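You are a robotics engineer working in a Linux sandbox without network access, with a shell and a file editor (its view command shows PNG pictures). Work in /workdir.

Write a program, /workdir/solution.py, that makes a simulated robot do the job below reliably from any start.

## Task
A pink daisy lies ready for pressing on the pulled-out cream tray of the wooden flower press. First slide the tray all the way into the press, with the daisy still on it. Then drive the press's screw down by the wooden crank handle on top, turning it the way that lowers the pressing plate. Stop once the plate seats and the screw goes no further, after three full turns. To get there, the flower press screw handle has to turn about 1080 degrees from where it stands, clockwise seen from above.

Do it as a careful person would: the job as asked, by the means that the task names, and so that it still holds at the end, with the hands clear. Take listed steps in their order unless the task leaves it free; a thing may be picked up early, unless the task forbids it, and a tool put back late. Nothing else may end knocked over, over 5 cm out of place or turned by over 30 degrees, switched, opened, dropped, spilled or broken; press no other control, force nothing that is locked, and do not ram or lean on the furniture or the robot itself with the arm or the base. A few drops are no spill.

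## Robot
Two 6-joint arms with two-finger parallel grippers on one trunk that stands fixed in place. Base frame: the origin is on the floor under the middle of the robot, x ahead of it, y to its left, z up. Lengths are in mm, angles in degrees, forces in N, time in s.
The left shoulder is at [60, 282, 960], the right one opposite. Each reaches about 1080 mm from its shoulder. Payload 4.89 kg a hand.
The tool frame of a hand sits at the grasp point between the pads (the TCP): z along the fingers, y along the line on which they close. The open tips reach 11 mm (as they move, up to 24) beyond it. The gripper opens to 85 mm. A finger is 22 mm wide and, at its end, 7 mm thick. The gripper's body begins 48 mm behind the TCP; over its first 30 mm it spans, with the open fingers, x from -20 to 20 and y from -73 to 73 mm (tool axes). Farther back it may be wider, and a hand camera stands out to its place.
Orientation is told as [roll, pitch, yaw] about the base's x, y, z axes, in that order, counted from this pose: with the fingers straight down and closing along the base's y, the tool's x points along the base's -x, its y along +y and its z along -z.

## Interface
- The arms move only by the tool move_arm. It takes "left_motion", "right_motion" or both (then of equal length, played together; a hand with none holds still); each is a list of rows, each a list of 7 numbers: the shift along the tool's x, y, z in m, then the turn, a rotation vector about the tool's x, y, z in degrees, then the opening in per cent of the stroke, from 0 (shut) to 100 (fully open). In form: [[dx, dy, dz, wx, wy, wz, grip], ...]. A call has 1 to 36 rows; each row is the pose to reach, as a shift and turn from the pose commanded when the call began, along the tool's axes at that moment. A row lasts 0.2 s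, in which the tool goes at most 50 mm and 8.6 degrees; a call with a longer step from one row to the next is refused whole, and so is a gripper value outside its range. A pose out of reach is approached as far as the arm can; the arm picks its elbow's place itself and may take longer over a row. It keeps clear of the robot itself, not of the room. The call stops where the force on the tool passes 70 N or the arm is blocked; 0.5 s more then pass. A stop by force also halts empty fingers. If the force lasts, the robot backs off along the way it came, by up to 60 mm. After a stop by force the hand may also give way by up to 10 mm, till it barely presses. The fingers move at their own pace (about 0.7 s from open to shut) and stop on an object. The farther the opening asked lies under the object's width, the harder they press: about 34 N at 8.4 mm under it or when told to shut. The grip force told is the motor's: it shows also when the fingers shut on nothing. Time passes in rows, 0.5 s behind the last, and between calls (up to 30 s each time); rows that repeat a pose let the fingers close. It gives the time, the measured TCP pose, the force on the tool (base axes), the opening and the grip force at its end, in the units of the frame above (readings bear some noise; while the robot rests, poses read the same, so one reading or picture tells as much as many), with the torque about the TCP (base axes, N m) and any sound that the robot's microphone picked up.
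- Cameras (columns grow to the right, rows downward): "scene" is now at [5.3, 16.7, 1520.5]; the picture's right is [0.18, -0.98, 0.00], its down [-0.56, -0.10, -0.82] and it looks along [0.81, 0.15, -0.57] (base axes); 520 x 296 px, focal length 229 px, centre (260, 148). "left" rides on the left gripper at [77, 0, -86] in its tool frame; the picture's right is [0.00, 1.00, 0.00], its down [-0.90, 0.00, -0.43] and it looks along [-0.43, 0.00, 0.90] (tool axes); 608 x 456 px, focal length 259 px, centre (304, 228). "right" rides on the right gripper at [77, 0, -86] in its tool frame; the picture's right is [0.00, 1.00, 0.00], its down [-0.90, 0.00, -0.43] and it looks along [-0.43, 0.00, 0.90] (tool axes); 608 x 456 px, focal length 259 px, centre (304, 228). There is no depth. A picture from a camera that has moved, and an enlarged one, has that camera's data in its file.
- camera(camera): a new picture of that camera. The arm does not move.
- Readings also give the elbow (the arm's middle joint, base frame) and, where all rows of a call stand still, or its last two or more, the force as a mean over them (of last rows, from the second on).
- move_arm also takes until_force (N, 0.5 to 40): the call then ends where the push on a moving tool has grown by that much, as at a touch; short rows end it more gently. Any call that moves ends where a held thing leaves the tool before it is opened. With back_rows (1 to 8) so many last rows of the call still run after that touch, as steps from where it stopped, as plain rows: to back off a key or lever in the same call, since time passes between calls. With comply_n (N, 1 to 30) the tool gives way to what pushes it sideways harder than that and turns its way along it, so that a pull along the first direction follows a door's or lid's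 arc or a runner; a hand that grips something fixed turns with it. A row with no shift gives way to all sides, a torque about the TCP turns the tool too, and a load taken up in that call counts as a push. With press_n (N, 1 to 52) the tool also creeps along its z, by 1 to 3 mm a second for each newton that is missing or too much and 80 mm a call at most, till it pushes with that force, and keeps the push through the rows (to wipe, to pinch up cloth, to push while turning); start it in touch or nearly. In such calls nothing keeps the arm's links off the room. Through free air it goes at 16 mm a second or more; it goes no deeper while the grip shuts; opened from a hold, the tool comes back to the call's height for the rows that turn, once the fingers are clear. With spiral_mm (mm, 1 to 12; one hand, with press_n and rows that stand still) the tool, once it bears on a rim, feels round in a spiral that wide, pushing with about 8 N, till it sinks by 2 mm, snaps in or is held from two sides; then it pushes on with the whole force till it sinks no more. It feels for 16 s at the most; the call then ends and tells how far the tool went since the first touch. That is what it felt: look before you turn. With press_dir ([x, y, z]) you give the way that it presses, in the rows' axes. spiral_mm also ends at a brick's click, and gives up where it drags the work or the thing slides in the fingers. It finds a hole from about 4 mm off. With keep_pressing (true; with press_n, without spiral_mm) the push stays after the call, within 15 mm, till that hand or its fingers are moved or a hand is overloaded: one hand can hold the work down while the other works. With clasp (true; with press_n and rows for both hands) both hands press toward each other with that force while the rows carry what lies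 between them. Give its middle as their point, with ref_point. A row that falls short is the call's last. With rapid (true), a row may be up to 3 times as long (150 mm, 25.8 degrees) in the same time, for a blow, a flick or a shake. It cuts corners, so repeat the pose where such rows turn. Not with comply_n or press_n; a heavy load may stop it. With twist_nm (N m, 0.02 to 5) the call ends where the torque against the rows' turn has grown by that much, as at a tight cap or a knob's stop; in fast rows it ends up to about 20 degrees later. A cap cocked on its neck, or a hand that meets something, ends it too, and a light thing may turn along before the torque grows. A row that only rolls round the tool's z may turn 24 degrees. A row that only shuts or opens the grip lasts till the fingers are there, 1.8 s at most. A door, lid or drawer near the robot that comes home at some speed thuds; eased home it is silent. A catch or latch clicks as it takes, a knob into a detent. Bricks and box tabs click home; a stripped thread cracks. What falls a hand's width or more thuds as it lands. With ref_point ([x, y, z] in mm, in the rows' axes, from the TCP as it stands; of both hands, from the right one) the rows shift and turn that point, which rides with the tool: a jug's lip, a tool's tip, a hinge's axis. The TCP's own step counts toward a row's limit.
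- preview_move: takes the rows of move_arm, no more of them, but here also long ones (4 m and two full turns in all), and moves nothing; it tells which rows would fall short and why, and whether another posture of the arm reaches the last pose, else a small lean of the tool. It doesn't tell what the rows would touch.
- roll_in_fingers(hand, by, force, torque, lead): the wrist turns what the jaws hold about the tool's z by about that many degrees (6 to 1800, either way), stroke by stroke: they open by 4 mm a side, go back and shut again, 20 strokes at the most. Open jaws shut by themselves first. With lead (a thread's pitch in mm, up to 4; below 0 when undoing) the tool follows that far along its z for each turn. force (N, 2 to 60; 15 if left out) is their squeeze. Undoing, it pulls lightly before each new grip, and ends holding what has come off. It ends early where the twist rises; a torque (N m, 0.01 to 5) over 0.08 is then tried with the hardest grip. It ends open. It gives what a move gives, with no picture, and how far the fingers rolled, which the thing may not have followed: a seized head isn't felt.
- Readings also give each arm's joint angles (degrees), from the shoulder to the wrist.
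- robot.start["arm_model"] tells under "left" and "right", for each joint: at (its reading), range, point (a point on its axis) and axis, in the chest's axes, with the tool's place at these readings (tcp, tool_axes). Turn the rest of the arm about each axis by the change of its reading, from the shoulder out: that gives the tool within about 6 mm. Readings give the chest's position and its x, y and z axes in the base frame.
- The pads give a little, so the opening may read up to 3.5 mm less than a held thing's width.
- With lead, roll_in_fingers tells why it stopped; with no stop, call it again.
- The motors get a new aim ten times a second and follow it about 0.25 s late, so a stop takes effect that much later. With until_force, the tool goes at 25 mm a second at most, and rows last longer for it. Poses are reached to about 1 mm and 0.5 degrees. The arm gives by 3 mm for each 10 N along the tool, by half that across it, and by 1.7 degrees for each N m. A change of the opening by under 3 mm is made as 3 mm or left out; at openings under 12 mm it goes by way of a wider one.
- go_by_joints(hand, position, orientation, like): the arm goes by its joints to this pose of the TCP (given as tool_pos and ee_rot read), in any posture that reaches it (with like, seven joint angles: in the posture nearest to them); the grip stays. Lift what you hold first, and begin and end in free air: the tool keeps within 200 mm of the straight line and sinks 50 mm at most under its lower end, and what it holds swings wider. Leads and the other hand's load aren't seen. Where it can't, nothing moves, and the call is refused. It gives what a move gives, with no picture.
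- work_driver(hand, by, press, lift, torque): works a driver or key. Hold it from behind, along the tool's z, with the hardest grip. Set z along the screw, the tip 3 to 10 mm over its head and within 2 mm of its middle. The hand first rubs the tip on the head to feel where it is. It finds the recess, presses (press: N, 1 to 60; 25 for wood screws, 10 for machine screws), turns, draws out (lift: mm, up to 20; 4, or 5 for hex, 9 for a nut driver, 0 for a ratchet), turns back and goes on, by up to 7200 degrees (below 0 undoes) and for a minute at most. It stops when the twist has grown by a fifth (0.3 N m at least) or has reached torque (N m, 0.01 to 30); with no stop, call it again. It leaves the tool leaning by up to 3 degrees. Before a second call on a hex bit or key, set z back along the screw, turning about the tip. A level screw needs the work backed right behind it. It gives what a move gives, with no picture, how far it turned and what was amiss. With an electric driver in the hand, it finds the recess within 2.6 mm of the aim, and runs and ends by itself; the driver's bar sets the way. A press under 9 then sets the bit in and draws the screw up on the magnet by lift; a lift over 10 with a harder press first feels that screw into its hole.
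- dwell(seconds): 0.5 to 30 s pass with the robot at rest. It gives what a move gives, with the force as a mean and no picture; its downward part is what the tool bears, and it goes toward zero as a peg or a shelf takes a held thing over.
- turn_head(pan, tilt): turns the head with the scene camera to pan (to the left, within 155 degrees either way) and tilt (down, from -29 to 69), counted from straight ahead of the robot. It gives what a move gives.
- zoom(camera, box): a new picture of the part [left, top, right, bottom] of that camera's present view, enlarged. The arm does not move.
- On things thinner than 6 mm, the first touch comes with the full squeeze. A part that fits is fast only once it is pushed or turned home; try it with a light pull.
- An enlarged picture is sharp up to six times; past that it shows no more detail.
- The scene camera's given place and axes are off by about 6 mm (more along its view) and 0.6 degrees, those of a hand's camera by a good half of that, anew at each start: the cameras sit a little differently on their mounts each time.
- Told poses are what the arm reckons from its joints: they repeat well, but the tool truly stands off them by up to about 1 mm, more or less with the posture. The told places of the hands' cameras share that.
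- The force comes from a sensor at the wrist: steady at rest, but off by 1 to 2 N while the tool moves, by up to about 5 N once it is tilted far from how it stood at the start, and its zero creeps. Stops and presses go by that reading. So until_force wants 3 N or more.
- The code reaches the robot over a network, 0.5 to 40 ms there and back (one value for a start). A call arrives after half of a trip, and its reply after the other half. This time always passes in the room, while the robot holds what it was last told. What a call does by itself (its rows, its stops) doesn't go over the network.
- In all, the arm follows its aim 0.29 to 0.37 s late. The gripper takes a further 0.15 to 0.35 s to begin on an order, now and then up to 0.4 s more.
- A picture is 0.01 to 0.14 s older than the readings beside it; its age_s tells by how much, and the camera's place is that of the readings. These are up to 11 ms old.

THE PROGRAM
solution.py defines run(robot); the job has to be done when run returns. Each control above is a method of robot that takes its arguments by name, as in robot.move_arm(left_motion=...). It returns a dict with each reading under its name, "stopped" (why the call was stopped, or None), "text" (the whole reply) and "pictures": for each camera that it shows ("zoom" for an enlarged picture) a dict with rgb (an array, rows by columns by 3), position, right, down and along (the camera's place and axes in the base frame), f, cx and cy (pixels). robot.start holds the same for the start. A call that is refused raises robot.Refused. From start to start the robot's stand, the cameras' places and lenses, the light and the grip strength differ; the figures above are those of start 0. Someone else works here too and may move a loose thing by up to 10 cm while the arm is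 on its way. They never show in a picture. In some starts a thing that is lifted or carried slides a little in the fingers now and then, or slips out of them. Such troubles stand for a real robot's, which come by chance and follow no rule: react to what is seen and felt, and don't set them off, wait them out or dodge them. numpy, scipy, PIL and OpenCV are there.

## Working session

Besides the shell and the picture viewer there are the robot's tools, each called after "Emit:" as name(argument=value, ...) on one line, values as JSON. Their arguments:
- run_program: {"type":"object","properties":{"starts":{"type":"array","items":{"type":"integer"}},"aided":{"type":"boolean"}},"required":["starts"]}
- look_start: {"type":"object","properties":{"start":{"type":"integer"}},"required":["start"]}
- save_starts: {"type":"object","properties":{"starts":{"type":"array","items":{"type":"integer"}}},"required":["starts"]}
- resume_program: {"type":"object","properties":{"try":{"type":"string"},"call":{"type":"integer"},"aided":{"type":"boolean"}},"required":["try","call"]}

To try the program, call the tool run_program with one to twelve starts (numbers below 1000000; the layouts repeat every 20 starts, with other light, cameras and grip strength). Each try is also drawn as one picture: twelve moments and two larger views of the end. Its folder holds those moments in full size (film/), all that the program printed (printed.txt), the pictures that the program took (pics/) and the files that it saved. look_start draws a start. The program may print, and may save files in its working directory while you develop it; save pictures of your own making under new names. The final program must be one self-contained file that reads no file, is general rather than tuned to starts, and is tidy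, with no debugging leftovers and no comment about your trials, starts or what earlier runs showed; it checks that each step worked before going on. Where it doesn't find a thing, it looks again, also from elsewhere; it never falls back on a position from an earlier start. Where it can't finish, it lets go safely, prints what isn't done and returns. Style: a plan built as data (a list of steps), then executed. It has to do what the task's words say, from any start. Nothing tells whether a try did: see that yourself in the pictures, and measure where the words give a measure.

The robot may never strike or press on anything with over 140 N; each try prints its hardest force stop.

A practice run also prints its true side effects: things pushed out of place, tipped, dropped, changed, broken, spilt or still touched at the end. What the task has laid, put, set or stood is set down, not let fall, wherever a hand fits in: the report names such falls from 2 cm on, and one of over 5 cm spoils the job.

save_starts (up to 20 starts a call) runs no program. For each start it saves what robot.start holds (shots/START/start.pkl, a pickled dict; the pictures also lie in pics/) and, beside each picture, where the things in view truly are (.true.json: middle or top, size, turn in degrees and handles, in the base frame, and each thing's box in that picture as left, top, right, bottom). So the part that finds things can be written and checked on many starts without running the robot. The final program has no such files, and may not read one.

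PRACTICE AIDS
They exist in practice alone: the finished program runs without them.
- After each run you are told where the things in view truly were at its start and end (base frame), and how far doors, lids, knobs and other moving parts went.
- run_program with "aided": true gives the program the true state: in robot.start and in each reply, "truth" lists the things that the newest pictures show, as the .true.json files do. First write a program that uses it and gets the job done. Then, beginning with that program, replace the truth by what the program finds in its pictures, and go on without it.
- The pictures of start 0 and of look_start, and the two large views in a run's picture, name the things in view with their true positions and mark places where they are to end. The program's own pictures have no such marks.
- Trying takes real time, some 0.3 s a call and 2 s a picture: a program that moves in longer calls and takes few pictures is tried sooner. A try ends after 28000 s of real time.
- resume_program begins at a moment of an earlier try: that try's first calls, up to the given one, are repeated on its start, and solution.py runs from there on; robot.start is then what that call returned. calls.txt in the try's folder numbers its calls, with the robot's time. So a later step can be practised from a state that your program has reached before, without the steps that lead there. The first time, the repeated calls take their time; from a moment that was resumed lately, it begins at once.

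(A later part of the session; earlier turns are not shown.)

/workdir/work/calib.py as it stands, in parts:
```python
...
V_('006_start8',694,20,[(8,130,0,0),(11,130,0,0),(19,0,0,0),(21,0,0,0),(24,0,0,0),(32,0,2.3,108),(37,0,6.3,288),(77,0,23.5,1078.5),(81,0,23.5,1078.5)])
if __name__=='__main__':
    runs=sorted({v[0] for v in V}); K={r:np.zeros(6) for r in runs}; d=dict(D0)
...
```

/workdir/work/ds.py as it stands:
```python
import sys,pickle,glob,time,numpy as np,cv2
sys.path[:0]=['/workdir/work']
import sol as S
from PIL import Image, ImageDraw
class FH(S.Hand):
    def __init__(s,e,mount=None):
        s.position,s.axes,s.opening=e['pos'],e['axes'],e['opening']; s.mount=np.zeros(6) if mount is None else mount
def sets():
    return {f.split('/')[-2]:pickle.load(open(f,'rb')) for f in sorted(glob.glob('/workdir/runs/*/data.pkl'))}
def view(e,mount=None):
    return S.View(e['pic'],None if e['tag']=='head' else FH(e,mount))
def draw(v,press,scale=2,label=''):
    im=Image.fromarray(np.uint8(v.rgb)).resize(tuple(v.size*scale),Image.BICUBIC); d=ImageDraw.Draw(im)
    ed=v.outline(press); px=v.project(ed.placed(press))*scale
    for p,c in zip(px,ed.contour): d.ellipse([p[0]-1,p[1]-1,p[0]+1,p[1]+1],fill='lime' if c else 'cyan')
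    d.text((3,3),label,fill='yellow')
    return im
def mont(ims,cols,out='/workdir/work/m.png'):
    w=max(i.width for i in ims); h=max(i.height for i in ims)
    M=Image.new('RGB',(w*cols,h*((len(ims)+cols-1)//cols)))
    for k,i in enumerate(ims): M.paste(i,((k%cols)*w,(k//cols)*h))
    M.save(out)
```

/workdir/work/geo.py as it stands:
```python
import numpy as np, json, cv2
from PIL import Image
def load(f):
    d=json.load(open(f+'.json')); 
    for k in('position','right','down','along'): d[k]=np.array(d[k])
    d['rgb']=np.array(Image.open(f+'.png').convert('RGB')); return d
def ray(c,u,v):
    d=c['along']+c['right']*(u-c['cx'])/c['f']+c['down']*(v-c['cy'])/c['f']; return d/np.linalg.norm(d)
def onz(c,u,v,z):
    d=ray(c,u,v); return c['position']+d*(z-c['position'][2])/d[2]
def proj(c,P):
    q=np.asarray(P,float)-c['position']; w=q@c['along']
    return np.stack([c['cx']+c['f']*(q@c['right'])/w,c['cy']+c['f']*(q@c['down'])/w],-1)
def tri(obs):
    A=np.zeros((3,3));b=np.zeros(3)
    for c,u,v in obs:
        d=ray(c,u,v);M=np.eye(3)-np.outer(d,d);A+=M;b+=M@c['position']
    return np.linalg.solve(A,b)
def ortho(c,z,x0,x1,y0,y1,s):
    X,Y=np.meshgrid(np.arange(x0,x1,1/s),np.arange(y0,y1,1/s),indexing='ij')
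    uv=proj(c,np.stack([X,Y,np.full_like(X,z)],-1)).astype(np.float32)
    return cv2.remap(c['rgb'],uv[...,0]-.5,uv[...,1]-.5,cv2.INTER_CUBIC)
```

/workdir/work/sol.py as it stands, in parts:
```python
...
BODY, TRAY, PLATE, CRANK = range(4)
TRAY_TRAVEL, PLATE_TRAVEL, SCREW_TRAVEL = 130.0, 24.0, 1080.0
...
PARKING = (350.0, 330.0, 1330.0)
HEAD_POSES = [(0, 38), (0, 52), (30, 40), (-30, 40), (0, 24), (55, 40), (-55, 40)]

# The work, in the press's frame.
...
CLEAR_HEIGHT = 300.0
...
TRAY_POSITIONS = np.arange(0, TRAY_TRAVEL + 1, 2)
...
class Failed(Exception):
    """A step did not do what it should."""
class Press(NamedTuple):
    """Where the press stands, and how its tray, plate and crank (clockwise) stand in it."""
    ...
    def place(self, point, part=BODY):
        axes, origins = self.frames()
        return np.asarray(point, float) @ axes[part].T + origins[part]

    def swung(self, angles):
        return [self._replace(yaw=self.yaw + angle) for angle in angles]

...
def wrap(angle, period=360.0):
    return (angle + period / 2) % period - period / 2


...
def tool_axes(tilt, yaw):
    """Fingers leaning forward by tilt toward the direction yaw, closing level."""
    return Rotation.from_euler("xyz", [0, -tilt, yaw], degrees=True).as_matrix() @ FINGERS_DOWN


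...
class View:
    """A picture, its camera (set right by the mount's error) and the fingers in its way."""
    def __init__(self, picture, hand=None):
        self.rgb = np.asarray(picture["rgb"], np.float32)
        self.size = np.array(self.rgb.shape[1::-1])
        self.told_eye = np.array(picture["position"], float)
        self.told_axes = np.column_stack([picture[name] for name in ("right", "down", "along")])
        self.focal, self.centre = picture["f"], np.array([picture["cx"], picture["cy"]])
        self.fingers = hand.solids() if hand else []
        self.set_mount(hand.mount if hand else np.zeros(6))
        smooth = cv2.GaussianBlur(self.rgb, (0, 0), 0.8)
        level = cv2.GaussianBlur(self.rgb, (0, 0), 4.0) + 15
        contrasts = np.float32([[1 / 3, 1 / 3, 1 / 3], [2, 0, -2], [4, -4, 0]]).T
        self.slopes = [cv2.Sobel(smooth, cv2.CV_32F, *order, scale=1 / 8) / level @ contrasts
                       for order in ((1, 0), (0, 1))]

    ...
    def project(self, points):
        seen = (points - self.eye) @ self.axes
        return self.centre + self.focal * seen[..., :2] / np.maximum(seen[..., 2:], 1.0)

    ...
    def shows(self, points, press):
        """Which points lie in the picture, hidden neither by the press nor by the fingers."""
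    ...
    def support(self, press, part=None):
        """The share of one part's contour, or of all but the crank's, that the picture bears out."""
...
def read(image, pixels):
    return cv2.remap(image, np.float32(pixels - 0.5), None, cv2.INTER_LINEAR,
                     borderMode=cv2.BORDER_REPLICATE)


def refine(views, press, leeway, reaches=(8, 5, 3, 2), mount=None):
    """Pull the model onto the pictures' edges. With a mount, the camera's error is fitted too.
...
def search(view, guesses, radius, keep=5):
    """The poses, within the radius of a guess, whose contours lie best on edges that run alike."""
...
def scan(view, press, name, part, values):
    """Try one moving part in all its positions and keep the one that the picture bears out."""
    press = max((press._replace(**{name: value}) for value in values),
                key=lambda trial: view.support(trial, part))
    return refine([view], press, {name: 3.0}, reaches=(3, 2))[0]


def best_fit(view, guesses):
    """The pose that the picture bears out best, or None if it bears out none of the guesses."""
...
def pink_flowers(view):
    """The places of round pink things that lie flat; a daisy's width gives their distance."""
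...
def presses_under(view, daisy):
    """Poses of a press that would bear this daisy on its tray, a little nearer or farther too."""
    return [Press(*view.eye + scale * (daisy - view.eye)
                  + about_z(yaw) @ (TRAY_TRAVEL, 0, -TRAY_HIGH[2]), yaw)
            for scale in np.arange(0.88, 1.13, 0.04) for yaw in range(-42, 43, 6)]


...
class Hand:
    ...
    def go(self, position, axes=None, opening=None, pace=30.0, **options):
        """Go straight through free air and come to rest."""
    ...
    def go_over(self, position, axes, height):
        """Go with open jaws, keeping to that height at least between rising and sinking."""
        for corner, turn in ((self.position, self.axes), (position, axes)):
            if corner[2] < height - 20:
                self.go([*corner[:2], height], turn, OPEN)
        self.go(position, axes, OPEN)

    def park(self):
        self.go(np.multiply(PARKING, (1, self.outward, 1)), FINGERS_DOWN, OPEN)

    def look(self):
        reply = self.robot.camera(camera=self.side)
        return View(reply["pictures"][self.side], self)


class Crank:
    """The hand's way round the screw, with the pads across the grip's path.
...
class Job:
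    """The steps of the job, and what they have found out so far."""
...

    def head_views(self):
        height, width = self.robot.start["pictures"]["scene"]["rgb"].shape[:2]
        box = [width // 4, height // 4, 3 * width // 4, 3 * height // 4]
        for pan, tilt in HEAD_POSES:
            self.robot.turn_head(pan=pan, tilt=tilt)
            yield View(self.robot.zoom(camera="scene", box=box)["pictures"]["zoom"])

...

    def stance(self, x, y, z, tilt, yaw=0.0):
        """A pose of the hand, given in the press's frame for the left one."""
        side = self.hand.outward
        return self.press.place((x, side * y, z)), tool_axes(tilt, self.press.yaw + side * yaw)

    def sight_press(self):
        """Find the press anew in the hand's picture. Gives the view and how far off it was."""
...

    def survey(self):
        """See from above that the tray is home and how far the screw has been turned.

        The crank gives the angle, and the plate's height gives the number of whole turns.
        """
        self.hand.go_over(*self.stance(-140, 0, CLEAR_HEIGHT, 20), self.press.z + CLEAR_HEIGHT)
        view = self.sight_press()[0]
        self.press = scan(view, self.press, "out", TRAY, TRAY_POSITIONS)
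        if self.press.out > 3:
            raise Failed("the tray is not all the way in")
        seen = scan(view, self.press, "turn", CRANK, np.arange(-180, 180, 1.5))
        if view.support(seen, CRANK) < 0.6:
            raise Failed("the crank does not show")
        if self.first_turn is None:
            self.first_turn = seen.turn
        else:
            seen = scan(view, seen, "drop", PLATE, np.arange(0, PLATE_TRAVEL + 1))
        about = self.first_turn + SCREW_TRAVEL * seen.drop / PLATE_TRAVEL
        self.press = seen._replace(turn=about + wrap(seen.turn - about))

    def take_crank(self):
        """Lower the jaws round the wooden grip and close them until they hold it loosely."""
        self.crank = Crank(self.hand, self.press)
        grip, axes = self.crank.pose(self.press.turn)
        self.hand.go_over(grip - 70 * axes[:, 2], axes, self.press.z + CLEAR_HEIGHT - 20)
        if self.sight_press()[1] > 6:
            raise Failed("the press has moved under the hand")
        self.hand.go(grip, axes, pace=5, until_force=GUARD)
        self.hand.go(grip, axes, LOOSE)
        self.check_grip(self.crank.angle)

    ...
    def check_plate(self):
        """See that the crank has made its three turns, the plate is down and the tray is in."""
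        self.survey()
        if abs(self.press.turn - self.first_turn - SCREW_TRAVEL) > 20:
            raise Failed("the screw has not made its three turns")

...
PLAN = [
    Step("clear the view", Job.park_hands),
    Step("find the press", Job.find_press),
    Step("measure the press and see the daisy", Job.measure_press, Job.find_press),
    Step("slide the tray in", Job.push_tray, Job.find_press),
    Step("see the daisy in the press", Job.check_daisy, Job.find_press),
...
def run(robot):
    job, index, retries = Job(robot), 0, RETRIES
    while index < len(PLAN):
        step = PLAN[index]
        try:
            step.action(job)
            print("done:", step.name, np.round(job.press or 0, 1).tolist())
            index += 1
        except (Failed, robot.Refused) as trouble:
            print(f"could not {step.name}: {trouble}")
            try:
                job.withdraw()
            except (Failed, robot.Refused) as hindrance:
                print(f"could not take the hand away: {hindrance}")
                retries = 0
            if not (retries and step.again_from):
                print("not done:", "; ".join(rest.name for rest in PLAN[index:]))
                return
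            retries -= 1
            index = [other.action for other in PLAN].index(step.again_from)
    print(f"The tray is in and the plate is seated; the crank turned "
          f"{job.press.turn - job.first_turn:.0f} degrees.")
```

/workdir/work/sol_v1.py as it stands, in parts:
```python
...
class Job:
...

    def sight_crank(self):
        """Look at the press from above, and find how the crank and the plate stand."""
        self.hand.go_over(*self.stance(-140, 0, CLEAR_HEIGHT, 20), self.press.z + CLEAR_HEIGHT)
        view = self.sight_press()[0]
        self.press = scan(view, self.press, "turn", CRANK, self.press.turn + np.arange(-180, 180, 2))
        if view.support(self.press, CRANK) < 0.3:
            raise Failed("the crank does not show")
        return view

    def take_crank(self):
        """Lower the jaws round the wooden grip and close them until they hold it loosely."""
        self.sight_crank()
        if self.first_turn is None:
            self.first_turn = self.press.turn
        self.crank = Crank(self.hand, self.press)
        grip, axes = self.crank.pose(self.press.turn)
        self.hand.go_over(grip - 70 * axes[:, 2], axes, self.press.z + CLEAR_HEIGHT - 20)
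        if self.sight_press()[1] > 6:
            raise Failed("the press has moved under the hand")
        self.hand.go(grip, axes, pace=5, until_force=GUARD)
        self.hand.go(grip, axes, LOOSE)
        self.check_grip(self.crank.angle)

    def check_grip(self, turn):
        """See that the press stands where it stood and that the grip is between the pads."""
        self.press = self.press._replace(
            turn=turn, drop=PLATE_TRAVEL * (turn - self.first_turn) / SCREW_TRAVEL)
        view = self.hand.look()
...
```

View /workdir/runs/008_start110/film.png

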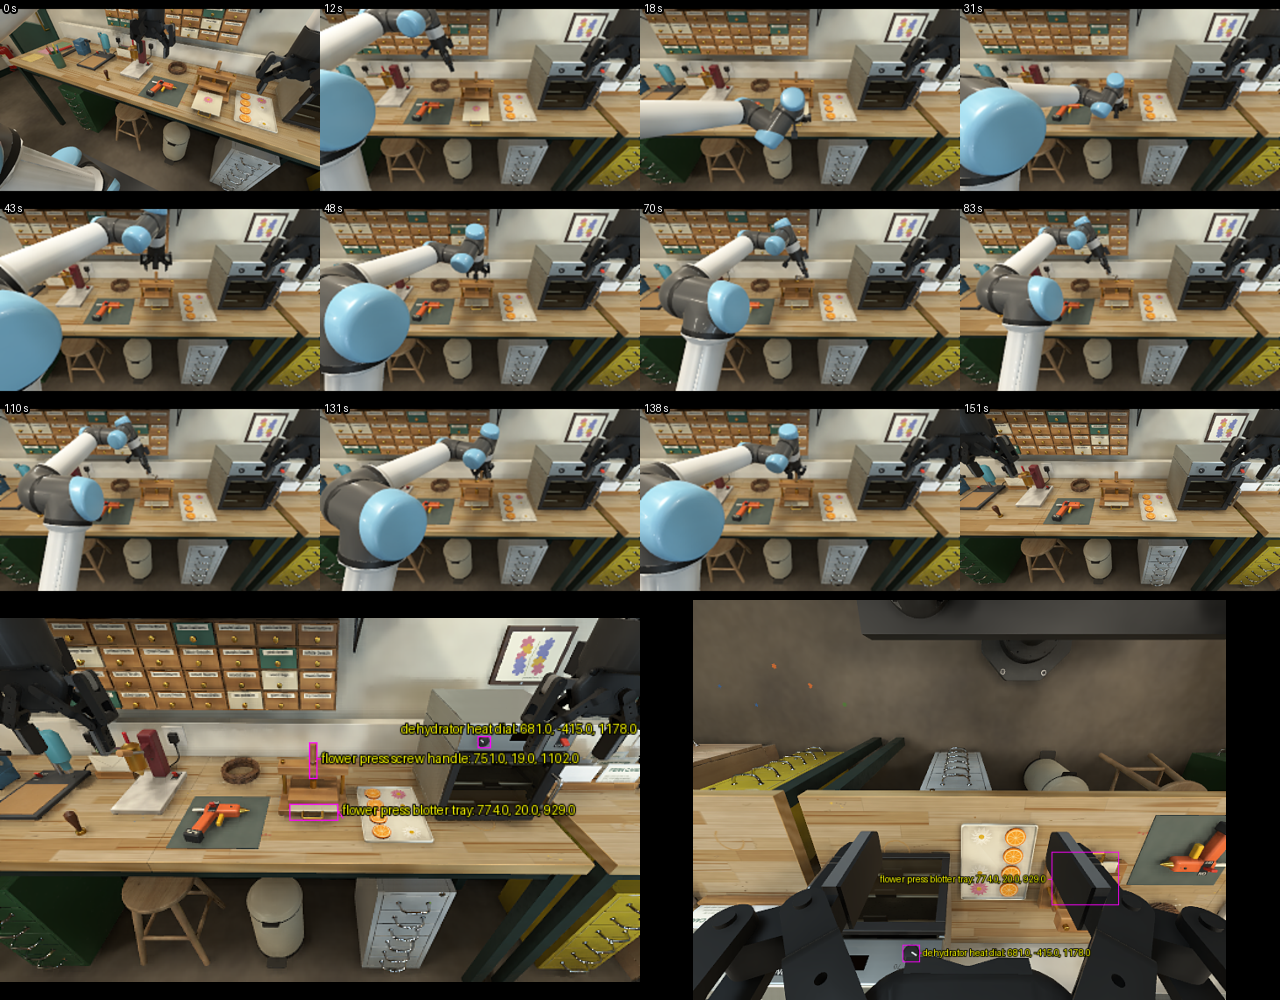

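```bash
cd /workdir && cut -c1-170 runs/008_start110/calls.txt && ls runs/008_start110/pics | head -80 | tr '\n' ' '
```

```text
1 1.6 s move_arm
2 3.8 s move_arm
3 5.1 s turn_head
4 5.1 s zoom
5 11.7 s move_arm
6 11.7 s camera
7 15.0 s move_arm
8 15.0 s camera
9 18.0 s move_arm
10 18.0 s camera
11 20.9 s move_arm
12 23.1 s move_arm
13 25.9 s move_arm
14 31.3 s move_arm
15 34.1 s move_arm
16 35.7 s move_arm
17 37.5 s move_arm
18 37.5 s camera
19 40.1 s move_arm
20 41.7 s move_arm
21 41.7 s camera
22 43.0 s preview_move
23 43.0 s preview_move
24 44.2 s move_arm
25 44.2 s camera
26 48.2 s move_arm
27 49.8 s move_arm
28 49.8 s camera
29 56.5 s move_arm
30 56.5 s camera
31 60.6 s move_arm
32 69.9 s move_arm
33 69.9 s camera
34 74.1 s move_arm
35 83.3 s move_arm
36 83.3 s camera
37 87.5 s move_arm
38 96.7 s move_arm
39 96.7 s camera
40 100.8 s move_arm
41 110.1 s move_arm
42 110.1 s camera
43 114.2 s move_arm
44 123.4 s move_arm
45 123.5 s camera
46 127.6 s move_arm
47 130.9 s move_arm
48 130.9 s camera
49 136.7 s move_arm
50 138.1 s move_arm
51 139.7 s move_arm
52 141.5 s move_arm
53 143.5 s move_arm
54 144.5 s move_arm
55 145.7 s move_arm
56 145.8 s camera
57 151.1 s move_arm
000_left.json 000_left.png 000_right.json 000_right.png 000_scene.json 000_scene.png 005_zoom.json 005_zoom.png 008_left.json 008_left.png 010_left.json 010_left.png 013_left.json 013_left.png 024_left.json 024_left.png 027_left.json 027_left.png 032_left.json 032_left.png 036_left.json 036_left.png 039_left.json 039_left.png 043_left.json 043_left.png 047_left.json 047_left.png 051_left.json 051_left.png 055_left.json 055_left.png 059_left.json 059_left.png 063_left.json 063_left.png 073_left.json 073_left.png 
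```

```bash
cd /workdir/work && python3 - <<'EOF'
s=open('sol.py').read()

# looking from elsewhere
s=s.replace('''HEAD_POSES = [(0, 38), (0, 52), (30, 40), (-30, 40), (0, 24), (55, 40), (-55, 40)]
''','''LOOKOUT = (400.0, 100.0, 1330.0)
HEAD_POSES = [(0, 38), (0, 52), (30, 40), (-30, 40), (0, 24), (55, 40), (-55, 40)]
''')
a=s.index('    def head_views(self):'); b=s.index('    def stance(self')
s=s[:a]+'''    def views_of_bench(self):
        """One picture after another: from the head as it turns, then from each hand."""
        height, width = self.robot.start["pictures"]["scene"]["rgb"].shape[:2]
        box = [width // 4, height // 4, 3 * width // 4, 3 * height // 4]
        for pan, tilt in HEAD_POSES:
            self.robot.turn_head(pan=pan, tilt=tilt)
            yield View(self.robot.zoom(camera="scene", box=box)["pictures"]["zoom"])
        for hand, tilt in product(self.hands.values(), (0, 15)):
            hand.go(np.multiply(LOOKOUT, (1, hand.outward, 1)), tool_axes(tilt, 0))
            view = hand.look()
            hand.park()
            yield view

    def find_press(self):
        """Look round for the press: near where it was just seen, or under a pink daisy."""
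        for view in self.views_of_bench():
            guesses = search(view, self.press.swung(range(-42, 43, 6)), 160) if self.press else []
            for daisy in pink_flowers(view):
                guesses += search(view, presses_under(view, daisy), 70)
            press = best_fit(view, guesses)
            if press:
                self.press = press
                self.hand = self.hand or self.hands["left" if press.y > -40 else "right"]
                return
        raise Failed("the flower press is nowhere to be seen")

'''+s[b:]

a=s.index('    def survey(self):'); b=s.index('    def take_crank(self):')
s=s[:a]+'''    def sight_crank(self):
        """Look down on the press until the crank shows. Gives the view and the press as seen."""
        for y, yaw in ((0, 0), (70, -30), (-70, 30)):
            self.hand.go_over(*self.stance(-140, y, CLEAR_HEIGHT, 20, yaw), self.press.z + CLEAR_HEIGHT)
            view = self.sight_press()[0]
            seen = scan(view, self.press, "turn", CRANK, np.arange(-180, 180, 1.5))
            if view.support(seen, CRANK) > 0.6:
                return view, seen
        raise Failed("the crank does not show")

    def survey(self):
        """See that the tray is home, and how far the screw has been turned.

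        The crank gives the angle, and the plate's height gives the number of whole turns.
        """
        view, seen = self.sight_crank()
        seen = scan(view, seen, "out", TRAY, TRAY_POSITIONS)
        if seen.out > 2.5:
            raise Failed("the tray is not all the way in")
        if self.first_turn is None:
            self.first_turn = seen.turn
        else:
            seen = scan(view, seen, "drop", PLATE, np.arange(0, PLATE_TRAVEL + 1))
        about = self.first_turn + SCREW_TRAVEL * seen.drop / PLATE_TRAVEL
        self.press = seen._replace(turn=about + wrap(seen.turn - about))

'''+s[b:]
s=s.replace('''        if abs(self.press.turn - self.first_turn - SCREW_TRAVEL) > 20:
''','''        if self.press.turn - self.first_turn < SCREW_TRAVEL - 8:
''')
s=s.replace('''            print("done:", step.name, np.round(job.press or 0, 1).tolist())
''','')
open('sol.py','w').write(s)
EOF
cat > fault_tail.py <<'EOF'


# ---- fault injection (practice only)
_plain_run = run
def run(robot):
    h = [t for t in robot.start['truth'] if t['name'] == 'flower press screw handle'][0]
    key = (round(h['pivot'][0]), round(h['pivot'][1]))
    fired = set()
    def once(n):
        if n in fired: return False
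        fired.add(n); print('INJECT', n); return True
    def wrap_step(action, before):
        for i, st in enumerate(PLAN):
            if st.action is action:
                def act(job, action=action):
                    before(job); action(job)
                for k, o in enumerate(PLAN):
                    PLAN[k] = o._replace(action=act if o.action is action else o.action,
                                         again_from=act if o.again_from is action else o.again_from)
                return
    def shift(n, dx, dy, yaw=0):
        def f(job):
            if once(n): job.press = job.press._replace(x=job.press.x+dx, y=job.press.y+dy, yaw=job.press.yaw+yaw)
        return f
    def break_at(angles):
        adv = Crank.advance
        def advance(self, goal, pace, force):
            for a in angles:
                if a not in fired and self.angle < a < min(goal, self.stroke_end if self.stroke_end-self.angle >= 3 else self.stroke_end+180):
                    adv(self, a, pace, force); once(a); raise Failed('injected')
            return adv(self, goal, pace, force)
        Crank.advance = advance
    if key == (694, 20):
        wrap_step(Job.push_tray, shift('near', 80, 20))
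        wrap_step(Job.take_crank, shift('crank', 30, -60, 10))
        break_at([460])
    elif key == (744, 70):
        HEAD_POSES.clear()
        wrap_step(Job.push_tray, shift('side', -10, 90))
        break_at([270, 590])
    elif key == (794, 20):
        wrap_step(Job.push_tray, shift('far', -70, -30))
        break_at([185, 850])
    else:
        def right(job): job.hand = job.hands['right']
        wrap_step(Job.find_press, right)
        break_at([400])
    _plain_run(robot)
EOF
cat sol.py fault_tail.py > ../solution.py && python3 -c "import ast;ast.parse(open('../solution.py').read())" && echo ok
```

```text
ok
```

Emit:
run_program(starts=[0,1,2,3], aided=true)

```text
start 0: the program ran to its end; ended at 219 s after 92 calls; force stops 0; side effects: none; picture: runs/009_start0/film.png
truly, at the start (base frame, mm): flower press blotter tray middle [544.0, 20.0, 929.0], slid to 130.0 (shut 0.0, open 130.0); flower press screw handle middle [651.0, 20.0, 1102.0], turned to 0.0 degrees (shut 0.0, open 1080.0); glue gun power switch middle [604.0, 330.0, 946.0], turned to -22.0 degrees (shut -22.0, open 22.0); glue gun trigger middle [564.0, 301.0, 919.0], slid to -0.0 (shut 0.0, open 12.0); glue gun middle [553.0, 311.0, 919.0], turned -90.0 degrees; wax melter lever middle [640.0, 548.0, 1105.0], turned to -0.0 degrees (shut 0.0, open 35.0); silicone mat middle [584.0, 300.0, 901.0], turned -90.0 degrees; dehydrator heat dial middle [581.0, -415.0, 1178.0], turned to 0.0 degrees (shut 0.0, open 120.0); pink daisy middle [564.0, 20.0, 934.0], turned -180.0 degrees; flower press platen middle [694.0, 20.0, 967.0], slid to 0.0 (shut 0.0, open 24.0); flower press middle [694.0, 20.0, 977.0], turned -90.0 degrees; orange slice middle [529.0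, -185.0, 907.0], turned -180.0 degrees
truly, at the end (base frame, mm): flower press blotter tray middle [674.0, 20.0, 929.0], slid to -0.0 (shut 0.0, open 130.0); flower press screw handle middle [651.0, 20.0, 1102.0], turned to 1079.3 degrees (shut 0.0, open 1080.0); dehydrator heat dial middle [581.0, -415.0, 1178.0], turned to 0.0 degrees (shut 0.0, open 120.0); dehydrator power switch middle [583.0, -625.0, 1176.0], turned to -22.0 degrees (shut -22.0, open 22.0); wax melter lever middle [640.0, 548.0, 1105.0], turned to -0.0 degrees (shut 0.0, open 35.0); dehydrator door middle [584.0, -522.0, 1024.0], turned to 0.0 degrees (shut 0.0, open 105.0)
truly, parts that move: flower press blotter tray slides from 0 (shut) to 130 (open) mm: 130 at the start, -0 to 130 on the way, -0 at the end; flower press screw handle turns from 0 (shut) to 1080 (open) degrees: 0 at the start, 0 to 1079.3 on the way, 1079.3 at the end; glue gun power switch turns from -22 (shut) to 22 (open) degrees: -22 at the start, -22 to -22 on the way, -22 at the end; glue gun trigger slides from 0 (shut) to 12 (open) mm: -0 at the start, -0 to -0 on the way, -0 at the end; wax melter lever turns from 0 (shut) to 35 (open) degrees: -0 at the start, -0 to -0 on the way, -0 at the end; dehydrator heat dial turns from 0 (shut) to 120 (open) degrees: 0 at the start, 0 to 0 on the way, 0 at the end; flower press platen slides from 0 (shut) to 24 (open) mm: 0 at the start, 0 to 23.5 on the way, 23.5 at the end; dehydrator door turns from 0 (shut) to 105 (open) degrees: 0 at the start, 0 to 0 on the way, 0 at the end
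INJECT near
could not slide the tray in: the hand met something on its way
INJECT crank
could not take the crank's grip: the press has moved under the hand
INJECT 460
could not turn the crank: injected
The tray is in and the plate is seated; the crank turned 1079 degrees.

start 1: the program ran to its end; ended at 248 s after 105 calls; force stops 0; side effects: none; picture: runs/009_start1/film.png
truly, at the start (base frame, mm): flower press blotter tray middle [594.0, 70.0, 929.0], slid to 130.0 (shut 0.0, open 130.0); flower press screw handle middle [701.0, 70.0, 1102.0], turned to 0.0 degrees (shut 0.0, open 1080.0); orange slice middle [579.0, -135.0, 907.0], turned 180.0 degrees; white daisy middle [579.0, -225.0, 906.0], turned -164.0 degrees; orange slice middle [642.0, -135.0, 907.0], turned 180.0 degrees; pink daisy middle [614.0, 70.0, 934.0], turned 180.0 degrees
truly, at the end (base frame, mm): flower press blotter tray middle [724.0, 70.0, 929.0], slid to -0.0 (shut 0.0, open 130.0); flower press screw handle middle [701.0, 69.0, 1102.0], turned to 1079.1 degrees (shut 0.0, open 1080.0); dehydrator heat dial middle [631.0, -365.0, 1178.0], turned to 0.0 degrees (shut 0.0, open 120.0); dehydrator door middle [634.0, -473.0, 1024.0], turned to 0.0 degrees (shut 0.0, open 105.0)
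truly, parts that move: flower press blotter tray slides from 0 (shut) to 130 (open) mm: 130 at the start, -0 to 130 on the way, -0 at the end; flower press screw handle turns from 0 (shut) to 1080 (open) degrees: 0 at the start, 0 to 1079.1 on the way, 1079.1 at the end; dehydrator door turns from 0 (shut) to 105 (open) degrees: 0 at the start, 0 to 0 on the way, 0 at the end; flower press platen slides from 0 (shut) to 24 (open) mm: 0 at the start, 0 to 23.5 on the way, 23.5 at the end; glue gun power switch turns from -22 (shut) to 22 (open) degrees: -22 at the start, -22 to -22 on the way, -22 at the end; glue gun trigger slides from 0 (shut) to 12 (open) mm: -0 at the start, -0 to -0 on the way, -0 at the end; findings chest wood tags drawer slides from 0 (shut) to 90 (open) mm: 0 at the start, 0 to 0 on the way, 0 at the end; findings chest glass drops drawer slides from 0 (shut) to 90 (open) mm: 0 at the start, 0 to 0 on the way, 0 at the end
INJECT side
could not slide the tray in: the tray's stop was not felt where it should be
INJECT 270
could not turn the crank: injected
INJECT 590
could not turn the crank: injected
The tray is in and the plate is seated; the crank turned 1080 degrees.

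start 2: the program ran to its end; ended at 253 s after 103 calls; force stops 0; side effects: none; picture: runs/009_start2/film.png
truly, at the start (base frame, mm): flower press blotter tray middle [644.0, 20.0, 929.0], slid to 130.0 (shut 0.0, open 130.0); flower press screw handle middle [751.0, 20.0, 1102.0], turned to 0.0 degrees (shut 0.0, open 1080.0)
truly, at the end (base frame, mm): flower press blotter tray middle [774.0, 20.0, 929.0], slid to -0.0 (shut 0.0, open 130.0); flower press screw handle middle [751.0, 19.0, 1102.0], turned to 1079.2 degrees (shut 0.0, open 1080.0); dehydrator heat dial middle [681.0, -415.0, 1178.0], turned to 0.0 degrees (shut 0.0, open 120.0)
truly, parts that move: flower press blotter tray slides from 0 (shut) to 130 (open) mm: 130 at the start, -0 to 130 on the way, -0 at the end; flower press screw handle turns from 0 (shut) to 1080 (open) degrees: 0 at the start, 0 to 1079.2 on the way, 1079.2 at the end; dehydrator heat dial turns from 0 (shut) to 120 (open) degrees: 0 at the start, 0 to 0 on the way, 0 at the end; flower press platen slides from 0 (shut) to 24 (open) mm: 0 at the start, 0 to 23.5 on the way, 23.5 at the end; glue gun power switch turns from -22 (shut) to 22 (open) degrees: -22 at the start, -22 to -22 on the way, -22 at the end; glue gun trigger slides from 0 (shut) to 12 (open) mm: -0 at the start, -0 to -0 on the way, -0 at the end; findings chest wood tags drawer slides from 0 (shut) to 90 (open) mm: 0 at the start, 0 to 0 on the way, 0 at the end; findings chest glass drops drawer slides from 0 (shut) to 90 (open) mm: 0 at the start, 0 to 0 on the way, 0 at the end
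INJECT far
could not slide the tray in: the tray's stop was not felt where it should be
INJECT 185
could not turn the crank: injected
INJECT 850
could not turn the crank: injected
The tray is in and the plate is seated; the crank turned 1079 degrees.

start 3: the program ran to its end; ended at 228 s after 95 calls; force stops 0; side effects: none; picture: runs/009_start3/film.png
truly, at the start (base frame, mm): flower press blotter tray middle [594.0, 20.0, 929.0], slid to 130.0 (shut 0.0, open 130.0); flower press screw handle middle [701.0, 20.0, 1102.0], turned to 0.0 degrees (shut 0.0, open 1080.0); dehydrator heat dial middle [631.0, -415.0, 1178.0], turned to 0.0 degrees (shut 0.0, open 120.0); orange slice middle [579.0, -185.0, 907.0], turned 180.0 degrees; white daisy middle [579.0, -275.0, 906.0], turned -164.0 degrees; orange slice middle [642.0, -185.0, 907.0], turned 180.0 degrees; pink daisy middle [614.0, 20.0, 934.0], turned 180.0 degrees; white dish middle [674.0, -230.0, 906.0], turned -90.0 degrees; orange slice middle [705.0, -185.0, 907.0], turned 180.0 degrees
truly, at the end (base frame, mm): flower press blotter tray middle [724.0, 20.0, 929.0], slid to -0.0 (shut 0.0, open 130.0); flower press screw handle middle [701.0, 19.0, 1102.0], turned to 1078.6 degrees (shut 0.0, open 1080.0); dehydrator heat dial middle [631.0, -415.0, 1178.0], turned to 0.0 degrees (shut 0.0, open 120.0); dehydrator power switch middle [633.0, -625.0, 1176.0], turned to -22.0 degrees (shut -22.0, open 22.0)
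truly, parts that move: flower press blotter tray slides from 0 (shut) to 130 (open) mm: 130 at the start, -0 to 130 on the way, -0 at the end; flower press screw handle turns from 0 (shut) to 1080 (open) degrees: 0 at the start, 0 to 1078.6 on the way, 1078.6 at the end; dehydrator heat dial turns from 0 (shut) to 120 (open) degrees: 0 at the start, 0 to 0 on the way, 0 at the end; flower press platen slides from 0 (shut) to 24 (open) mm: 0 at the start, 0 to 23.5 on the way, 23.5 at the end; findings chest wood flowers drawer slides from 0 (shut) to 90 (open) mm: 0 at the start, 0 to 0 on the way, 0 at the end; findings chest toy toadstools drawer slides from 0 (shut) to 90 (open) mm: 0 at the start, 0 to 0 on the way, 0 at the end; glue gun trigger slides from 0 (shut) to 12 (open) mm: -0 at the start, -0 to -0 on the way, -0 at the end; glue gun power switch turns from -22 (shut) to 22 (open) degrees: -22 at the start, -22 to -22 on the way, -22 at the end
could not measure the press and see the daisy: the views of the press do not agree
could not measure the press and see the daisy: the views of the press do not agree
INJECT 400
could not turn the crank: injected
The tray is in and the plate is seated; the crank turned 1079 degrees.
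```

```bash
cd /workdir/work && cp sol.py ../solution.py && ls ../runs/009_start3/pics | grep png | head -20 | tr '\n' ' '; cat > t11.py <<'EOF'
from ds import *
from geo import load
import glob
np.set_printoptions(suppress=True,linewidth=200)
def hview(f,opening=85,mount=None):
    pic=load(f); C=np.column_stack([pic[k] for k in('right','down','along')])
    a=np.radians(25.5); Ct=np.array([[0,1,0],[-np.cos(a),0,-np.sin(a)],[-np.sin(a),0,np.cos(a)]]).T
    axes=C@Ct.T; pos=pic['position']-axes@[77,0,-86]
    return S.View(pic,FH(dict(pos=pos,axes=axes,opening=opening),mount))
if __name__=='__main__':
    fs=[f[:-4] for f in sorted(glob.glob('../runs/009_start3/pics/*_right.png'))][1:10]
    T=S.Press(744,20,900); ims=[]
    for k in range(3):
        vs=[hview(f) for f in fs[3*k:3*k+3]]
        singles=[S.best_fit(v,[T]+S.search(v,T.swung((-4,0,4)),30)) for v in vs]
        for v,p in zip(vs,singles): print('  single',np.round(np.subtract(p,T),1),round(v.support(p),2))
        p,m=S.refine(vs,singles[-1],S.LEEWAY,(8,6,4,3,2,2),np.zeros(6))
        print(np.round(np.subtract(p,T),1),m.round(2),[round(v.support(p),2) for v in vs])
        if k==0:
            for v in vs:
                im=draw(v,p,2); c=v.project(p.place((-50-p.out/3,0,60)))*2
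                ims.append(im.crop((c[0]-280,c[1]-280,c[0]+280,c[1]+280)))
    mont(ims,3)
EOF
python3 t11.py
```

```text
000_left.png 000_right.png 000_scene.png 005_zoom.png 008_right.png 010_right.png 013_right.png 020_zoom.png 023_right.png 025_right.png 028_right.png 035_zoom.png 038_right.png 040_right.png 043_right.png 054_right.png 057_right.png 062_right.png 066_right.png 069_right.png   single [ 4.6 -8.8  5.8 -0.4  1.  -0.3  0. ] 0.97
  single [-4.8 -8.   5.8 -0.4  0.2 -0.1 -0. ] 0.97
  single [-6.5 -8.5  4.4 -0.4 -0.8 -0.6  0. ] 0.98
[ 0.4 -1.2  3.1 -0.2  0.6 -0.7  0. ] [ 5.8   1.78  5.2  -0.05  0.14 -0.1 ] [np.float64(0.97), np.float64(0.97), np.float64(0.98)]
  single [ 4.4 -9.1  5.7 -0.5  1.  -0.3  0. ] 0.97
  single [-4.8 -8.3  5.4 -0.4  0.2  0.   0. ] 0.97
  single [-6.3 -8.4  4.2 -0.5 -0.2 -0.5  0. ] 0.98
[ 0.3 -1.5  3.2 -0.3  0.7 -0.6 -0. ] [ 5.89  2.09  5.   -0.03  0.13 -0.03] [np.float64(0.97), np.float64(0.97), np.float64(0.98)]
  single [ 4.7 -8.3  5.5 -0.3  1.  -0.2  0. ] 0.97
  single [-4.8 -7.9  5.4 -0.4  0.6 -0.2  0. ] 0.97
  single [-6.  -8.6  4.5 -0.5  0.1 -0.6  0. ] 0.99
[ 0.4 -1.   4.1 -0.2  0.9 -0.8  0. ] [ 5.88  2.64  4.37 -0.03  0.16 -0.08] [np.float64(0.97), np.float64(0.97), np.float64(0.98)]
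```

View /workdir/work/m.png

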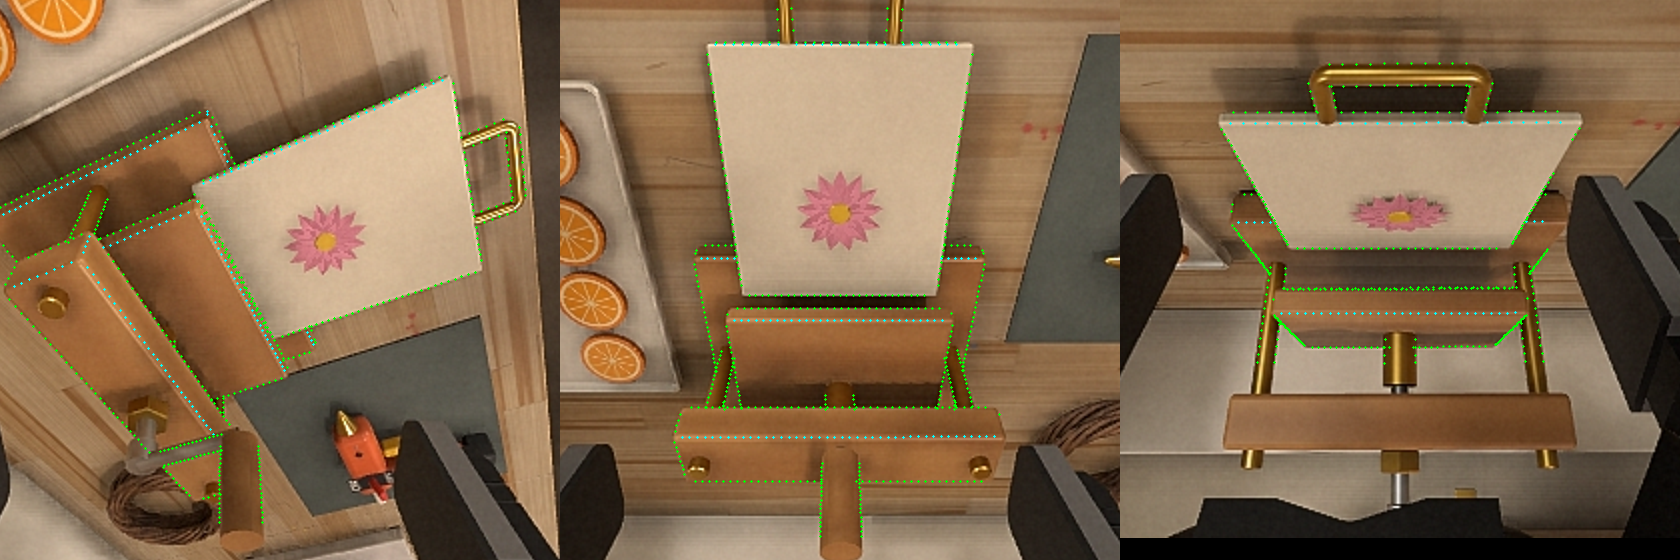

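```bash
cd /workdir/work && cat > t12.py <<'EOF'
from t11 import *
T=S.Press(744,20,900); rng=np.random.default_rng(0)
fs=[f[:-4] for f in sorted(glob.glob('../runs/009_start3/pics/*_right.png'))][1:10]
zs=[f[:-4] for f in sorted(glob.glob('../runs/009_start3/pics/*_zoom.png'))]
p=None
for k in range(3):
    v=S.View(load(zs[k])); g=S.search(v,p.swung(range(-42,43,6)),160) if p else []
    for d in S.pink_flowers(v): g+=S.search(v,S.presses_under(v,d),70)
    p=S.best_fit(v,g)
    vs=[hview(f) for f in fs[3*k:3*k+3]]
    for i,v in enumerate(vs):
        p=S.best_fit(v,[p]+S.search(v,p.swung((-4,0,4)),30))
        if i==1: p=S.scan(v,p,'out',S.TRAY,S.TRAY_POSITIONS)
    for trial in range(4):
        q=S.Press(*np.add(p,np.r_[rng.normal(0,.5,3),0,0,0,0]*(trial>0)))
        r,m=S.refine(vs,q,S.LEEWAY,(8,6,4,3,2,2),np.zeros(6))
        print(k,np.round(np.subtract(q,T),1),'->',np.round(np.subtract(r,T),1),m.round(1),[round(float(v.support(r)),2) for v in vs])
EOF
python3 t12.py
```

```text
0 [-6.6 -8.5  4.4 -0.4 -0.9 -0.7  0. ] -> [-1.3 -3.9  2.5 -0.3  0.5 -0.7  0. ] [ 3.6  0.2  4.4 -0.1  0.1 -0.1] [0.68, 0.97, 0.98]
0 [-6.5 -8.8  4.6 -0.4 -0.9 -0.7  0. ] -> [ 0.5 -1.2  3.1 -0.2  0.7 -0.8  0. ] [ 5.8  1.8  5.3 -0.1  0.1 -0.1] [0.97, 0.97, 0.98]
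0 [-6.  -8.1  4.1 -0.4 -0.9 -0.7  0. ] -> [ 0.5 -1.3  3.4 -0.2  0.7 -0.8  0. ] [ 5.8  1.9  5.  -0.1  0.1 -0.1] [0.97, 0.97, 0.98]
0 [-7.2 -8.9  4.4 -0.4 -0.9 -0.7  0. ] -> [-2.3 -5.4  2.  -0.3  0.7 -0.7  0. ] [ 2.2 -0.6  3.7 -0.   0.1 -0.1] [0.65, 0.97, 0.98]
1 [-6.4 -8.4  4.2 -0.5 -0.3 -0.6  0. ] -> [ 0.3 -1.5  3.2 -0.3  0.7 -0.7  0. ] [ 5.9  2.1  5.  -0.   0.1 -0. ] [0.97, 0.97, 0.98]
1 [-6.8 -8.7  4.1 -0.5 -0.3 -0.6  0. ] -> [ 0.3 -1.5  3.2 -0.3  0.7 -0.7  0. ] [ 5.9  2.1  5.  -0.   0.1 -0. ] [0.97, 0.97, 0.98]
1 [-6.2 -7.9  4.2 -0.5 -0.3 -0.6  0. ] -> [ 0.3 -1.5  3.2 -0.3  0.7 -0.7  0. ] [ 5.9  2.1  5.  -0.   0.1 -0. ] [0.97, 0.97, 0.98]
1 [-5.7 -8.8  4.4 -0.5 -0.3 -0.6  0. ] -> [ 0.3 -1.5  3.2 -0.3  0.7 -0.7  0. ] [ 5.9  2.1  5.  -0.   0.1 -0. ] [0.97, 0.97, 0.98]
2 [-5.9 -8.6  4.4 -0.5  0.  -0.7  0. ] -> [ 0.4 -0.9  4.1 -0.2  0.9 -0.9  0. ] [ 5.9  2.6  4.3 -0.   0.2 -0.1] [0.97, 0.97, 0.98]
2 [-6.4 -8.8  4.5 -0.5  0.  -0.7  0. ] -> [ 0.4 -0.9  4.1 -0.2  0.9 -0.9  0. ] [ 5.9  2.6  4.4 -0.   0.2 -0.1] [0.97, 0.97, 0.98]
2 [-6.4 -8.7  4.3 -0.5  0.  -0.7  0. ] -> [ 0.4 -0.9  4.1 -0.2  0.9 -0.9  0. ] [ 5.9  2.6  4.4 -0.   0.2 -0.1] [0.97, 0.97, 0.98]
2 [-5.7 -8.5  4.6 -0.5  0.  -0.7  0. ] -> [ 0.4 -0.9  4.1 -0.2  0.9 -0.9  0. ] [ 5.9  2.6  4.4 -0.   0.2 -0.1] [0.97, 0.97, 0.98]
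```

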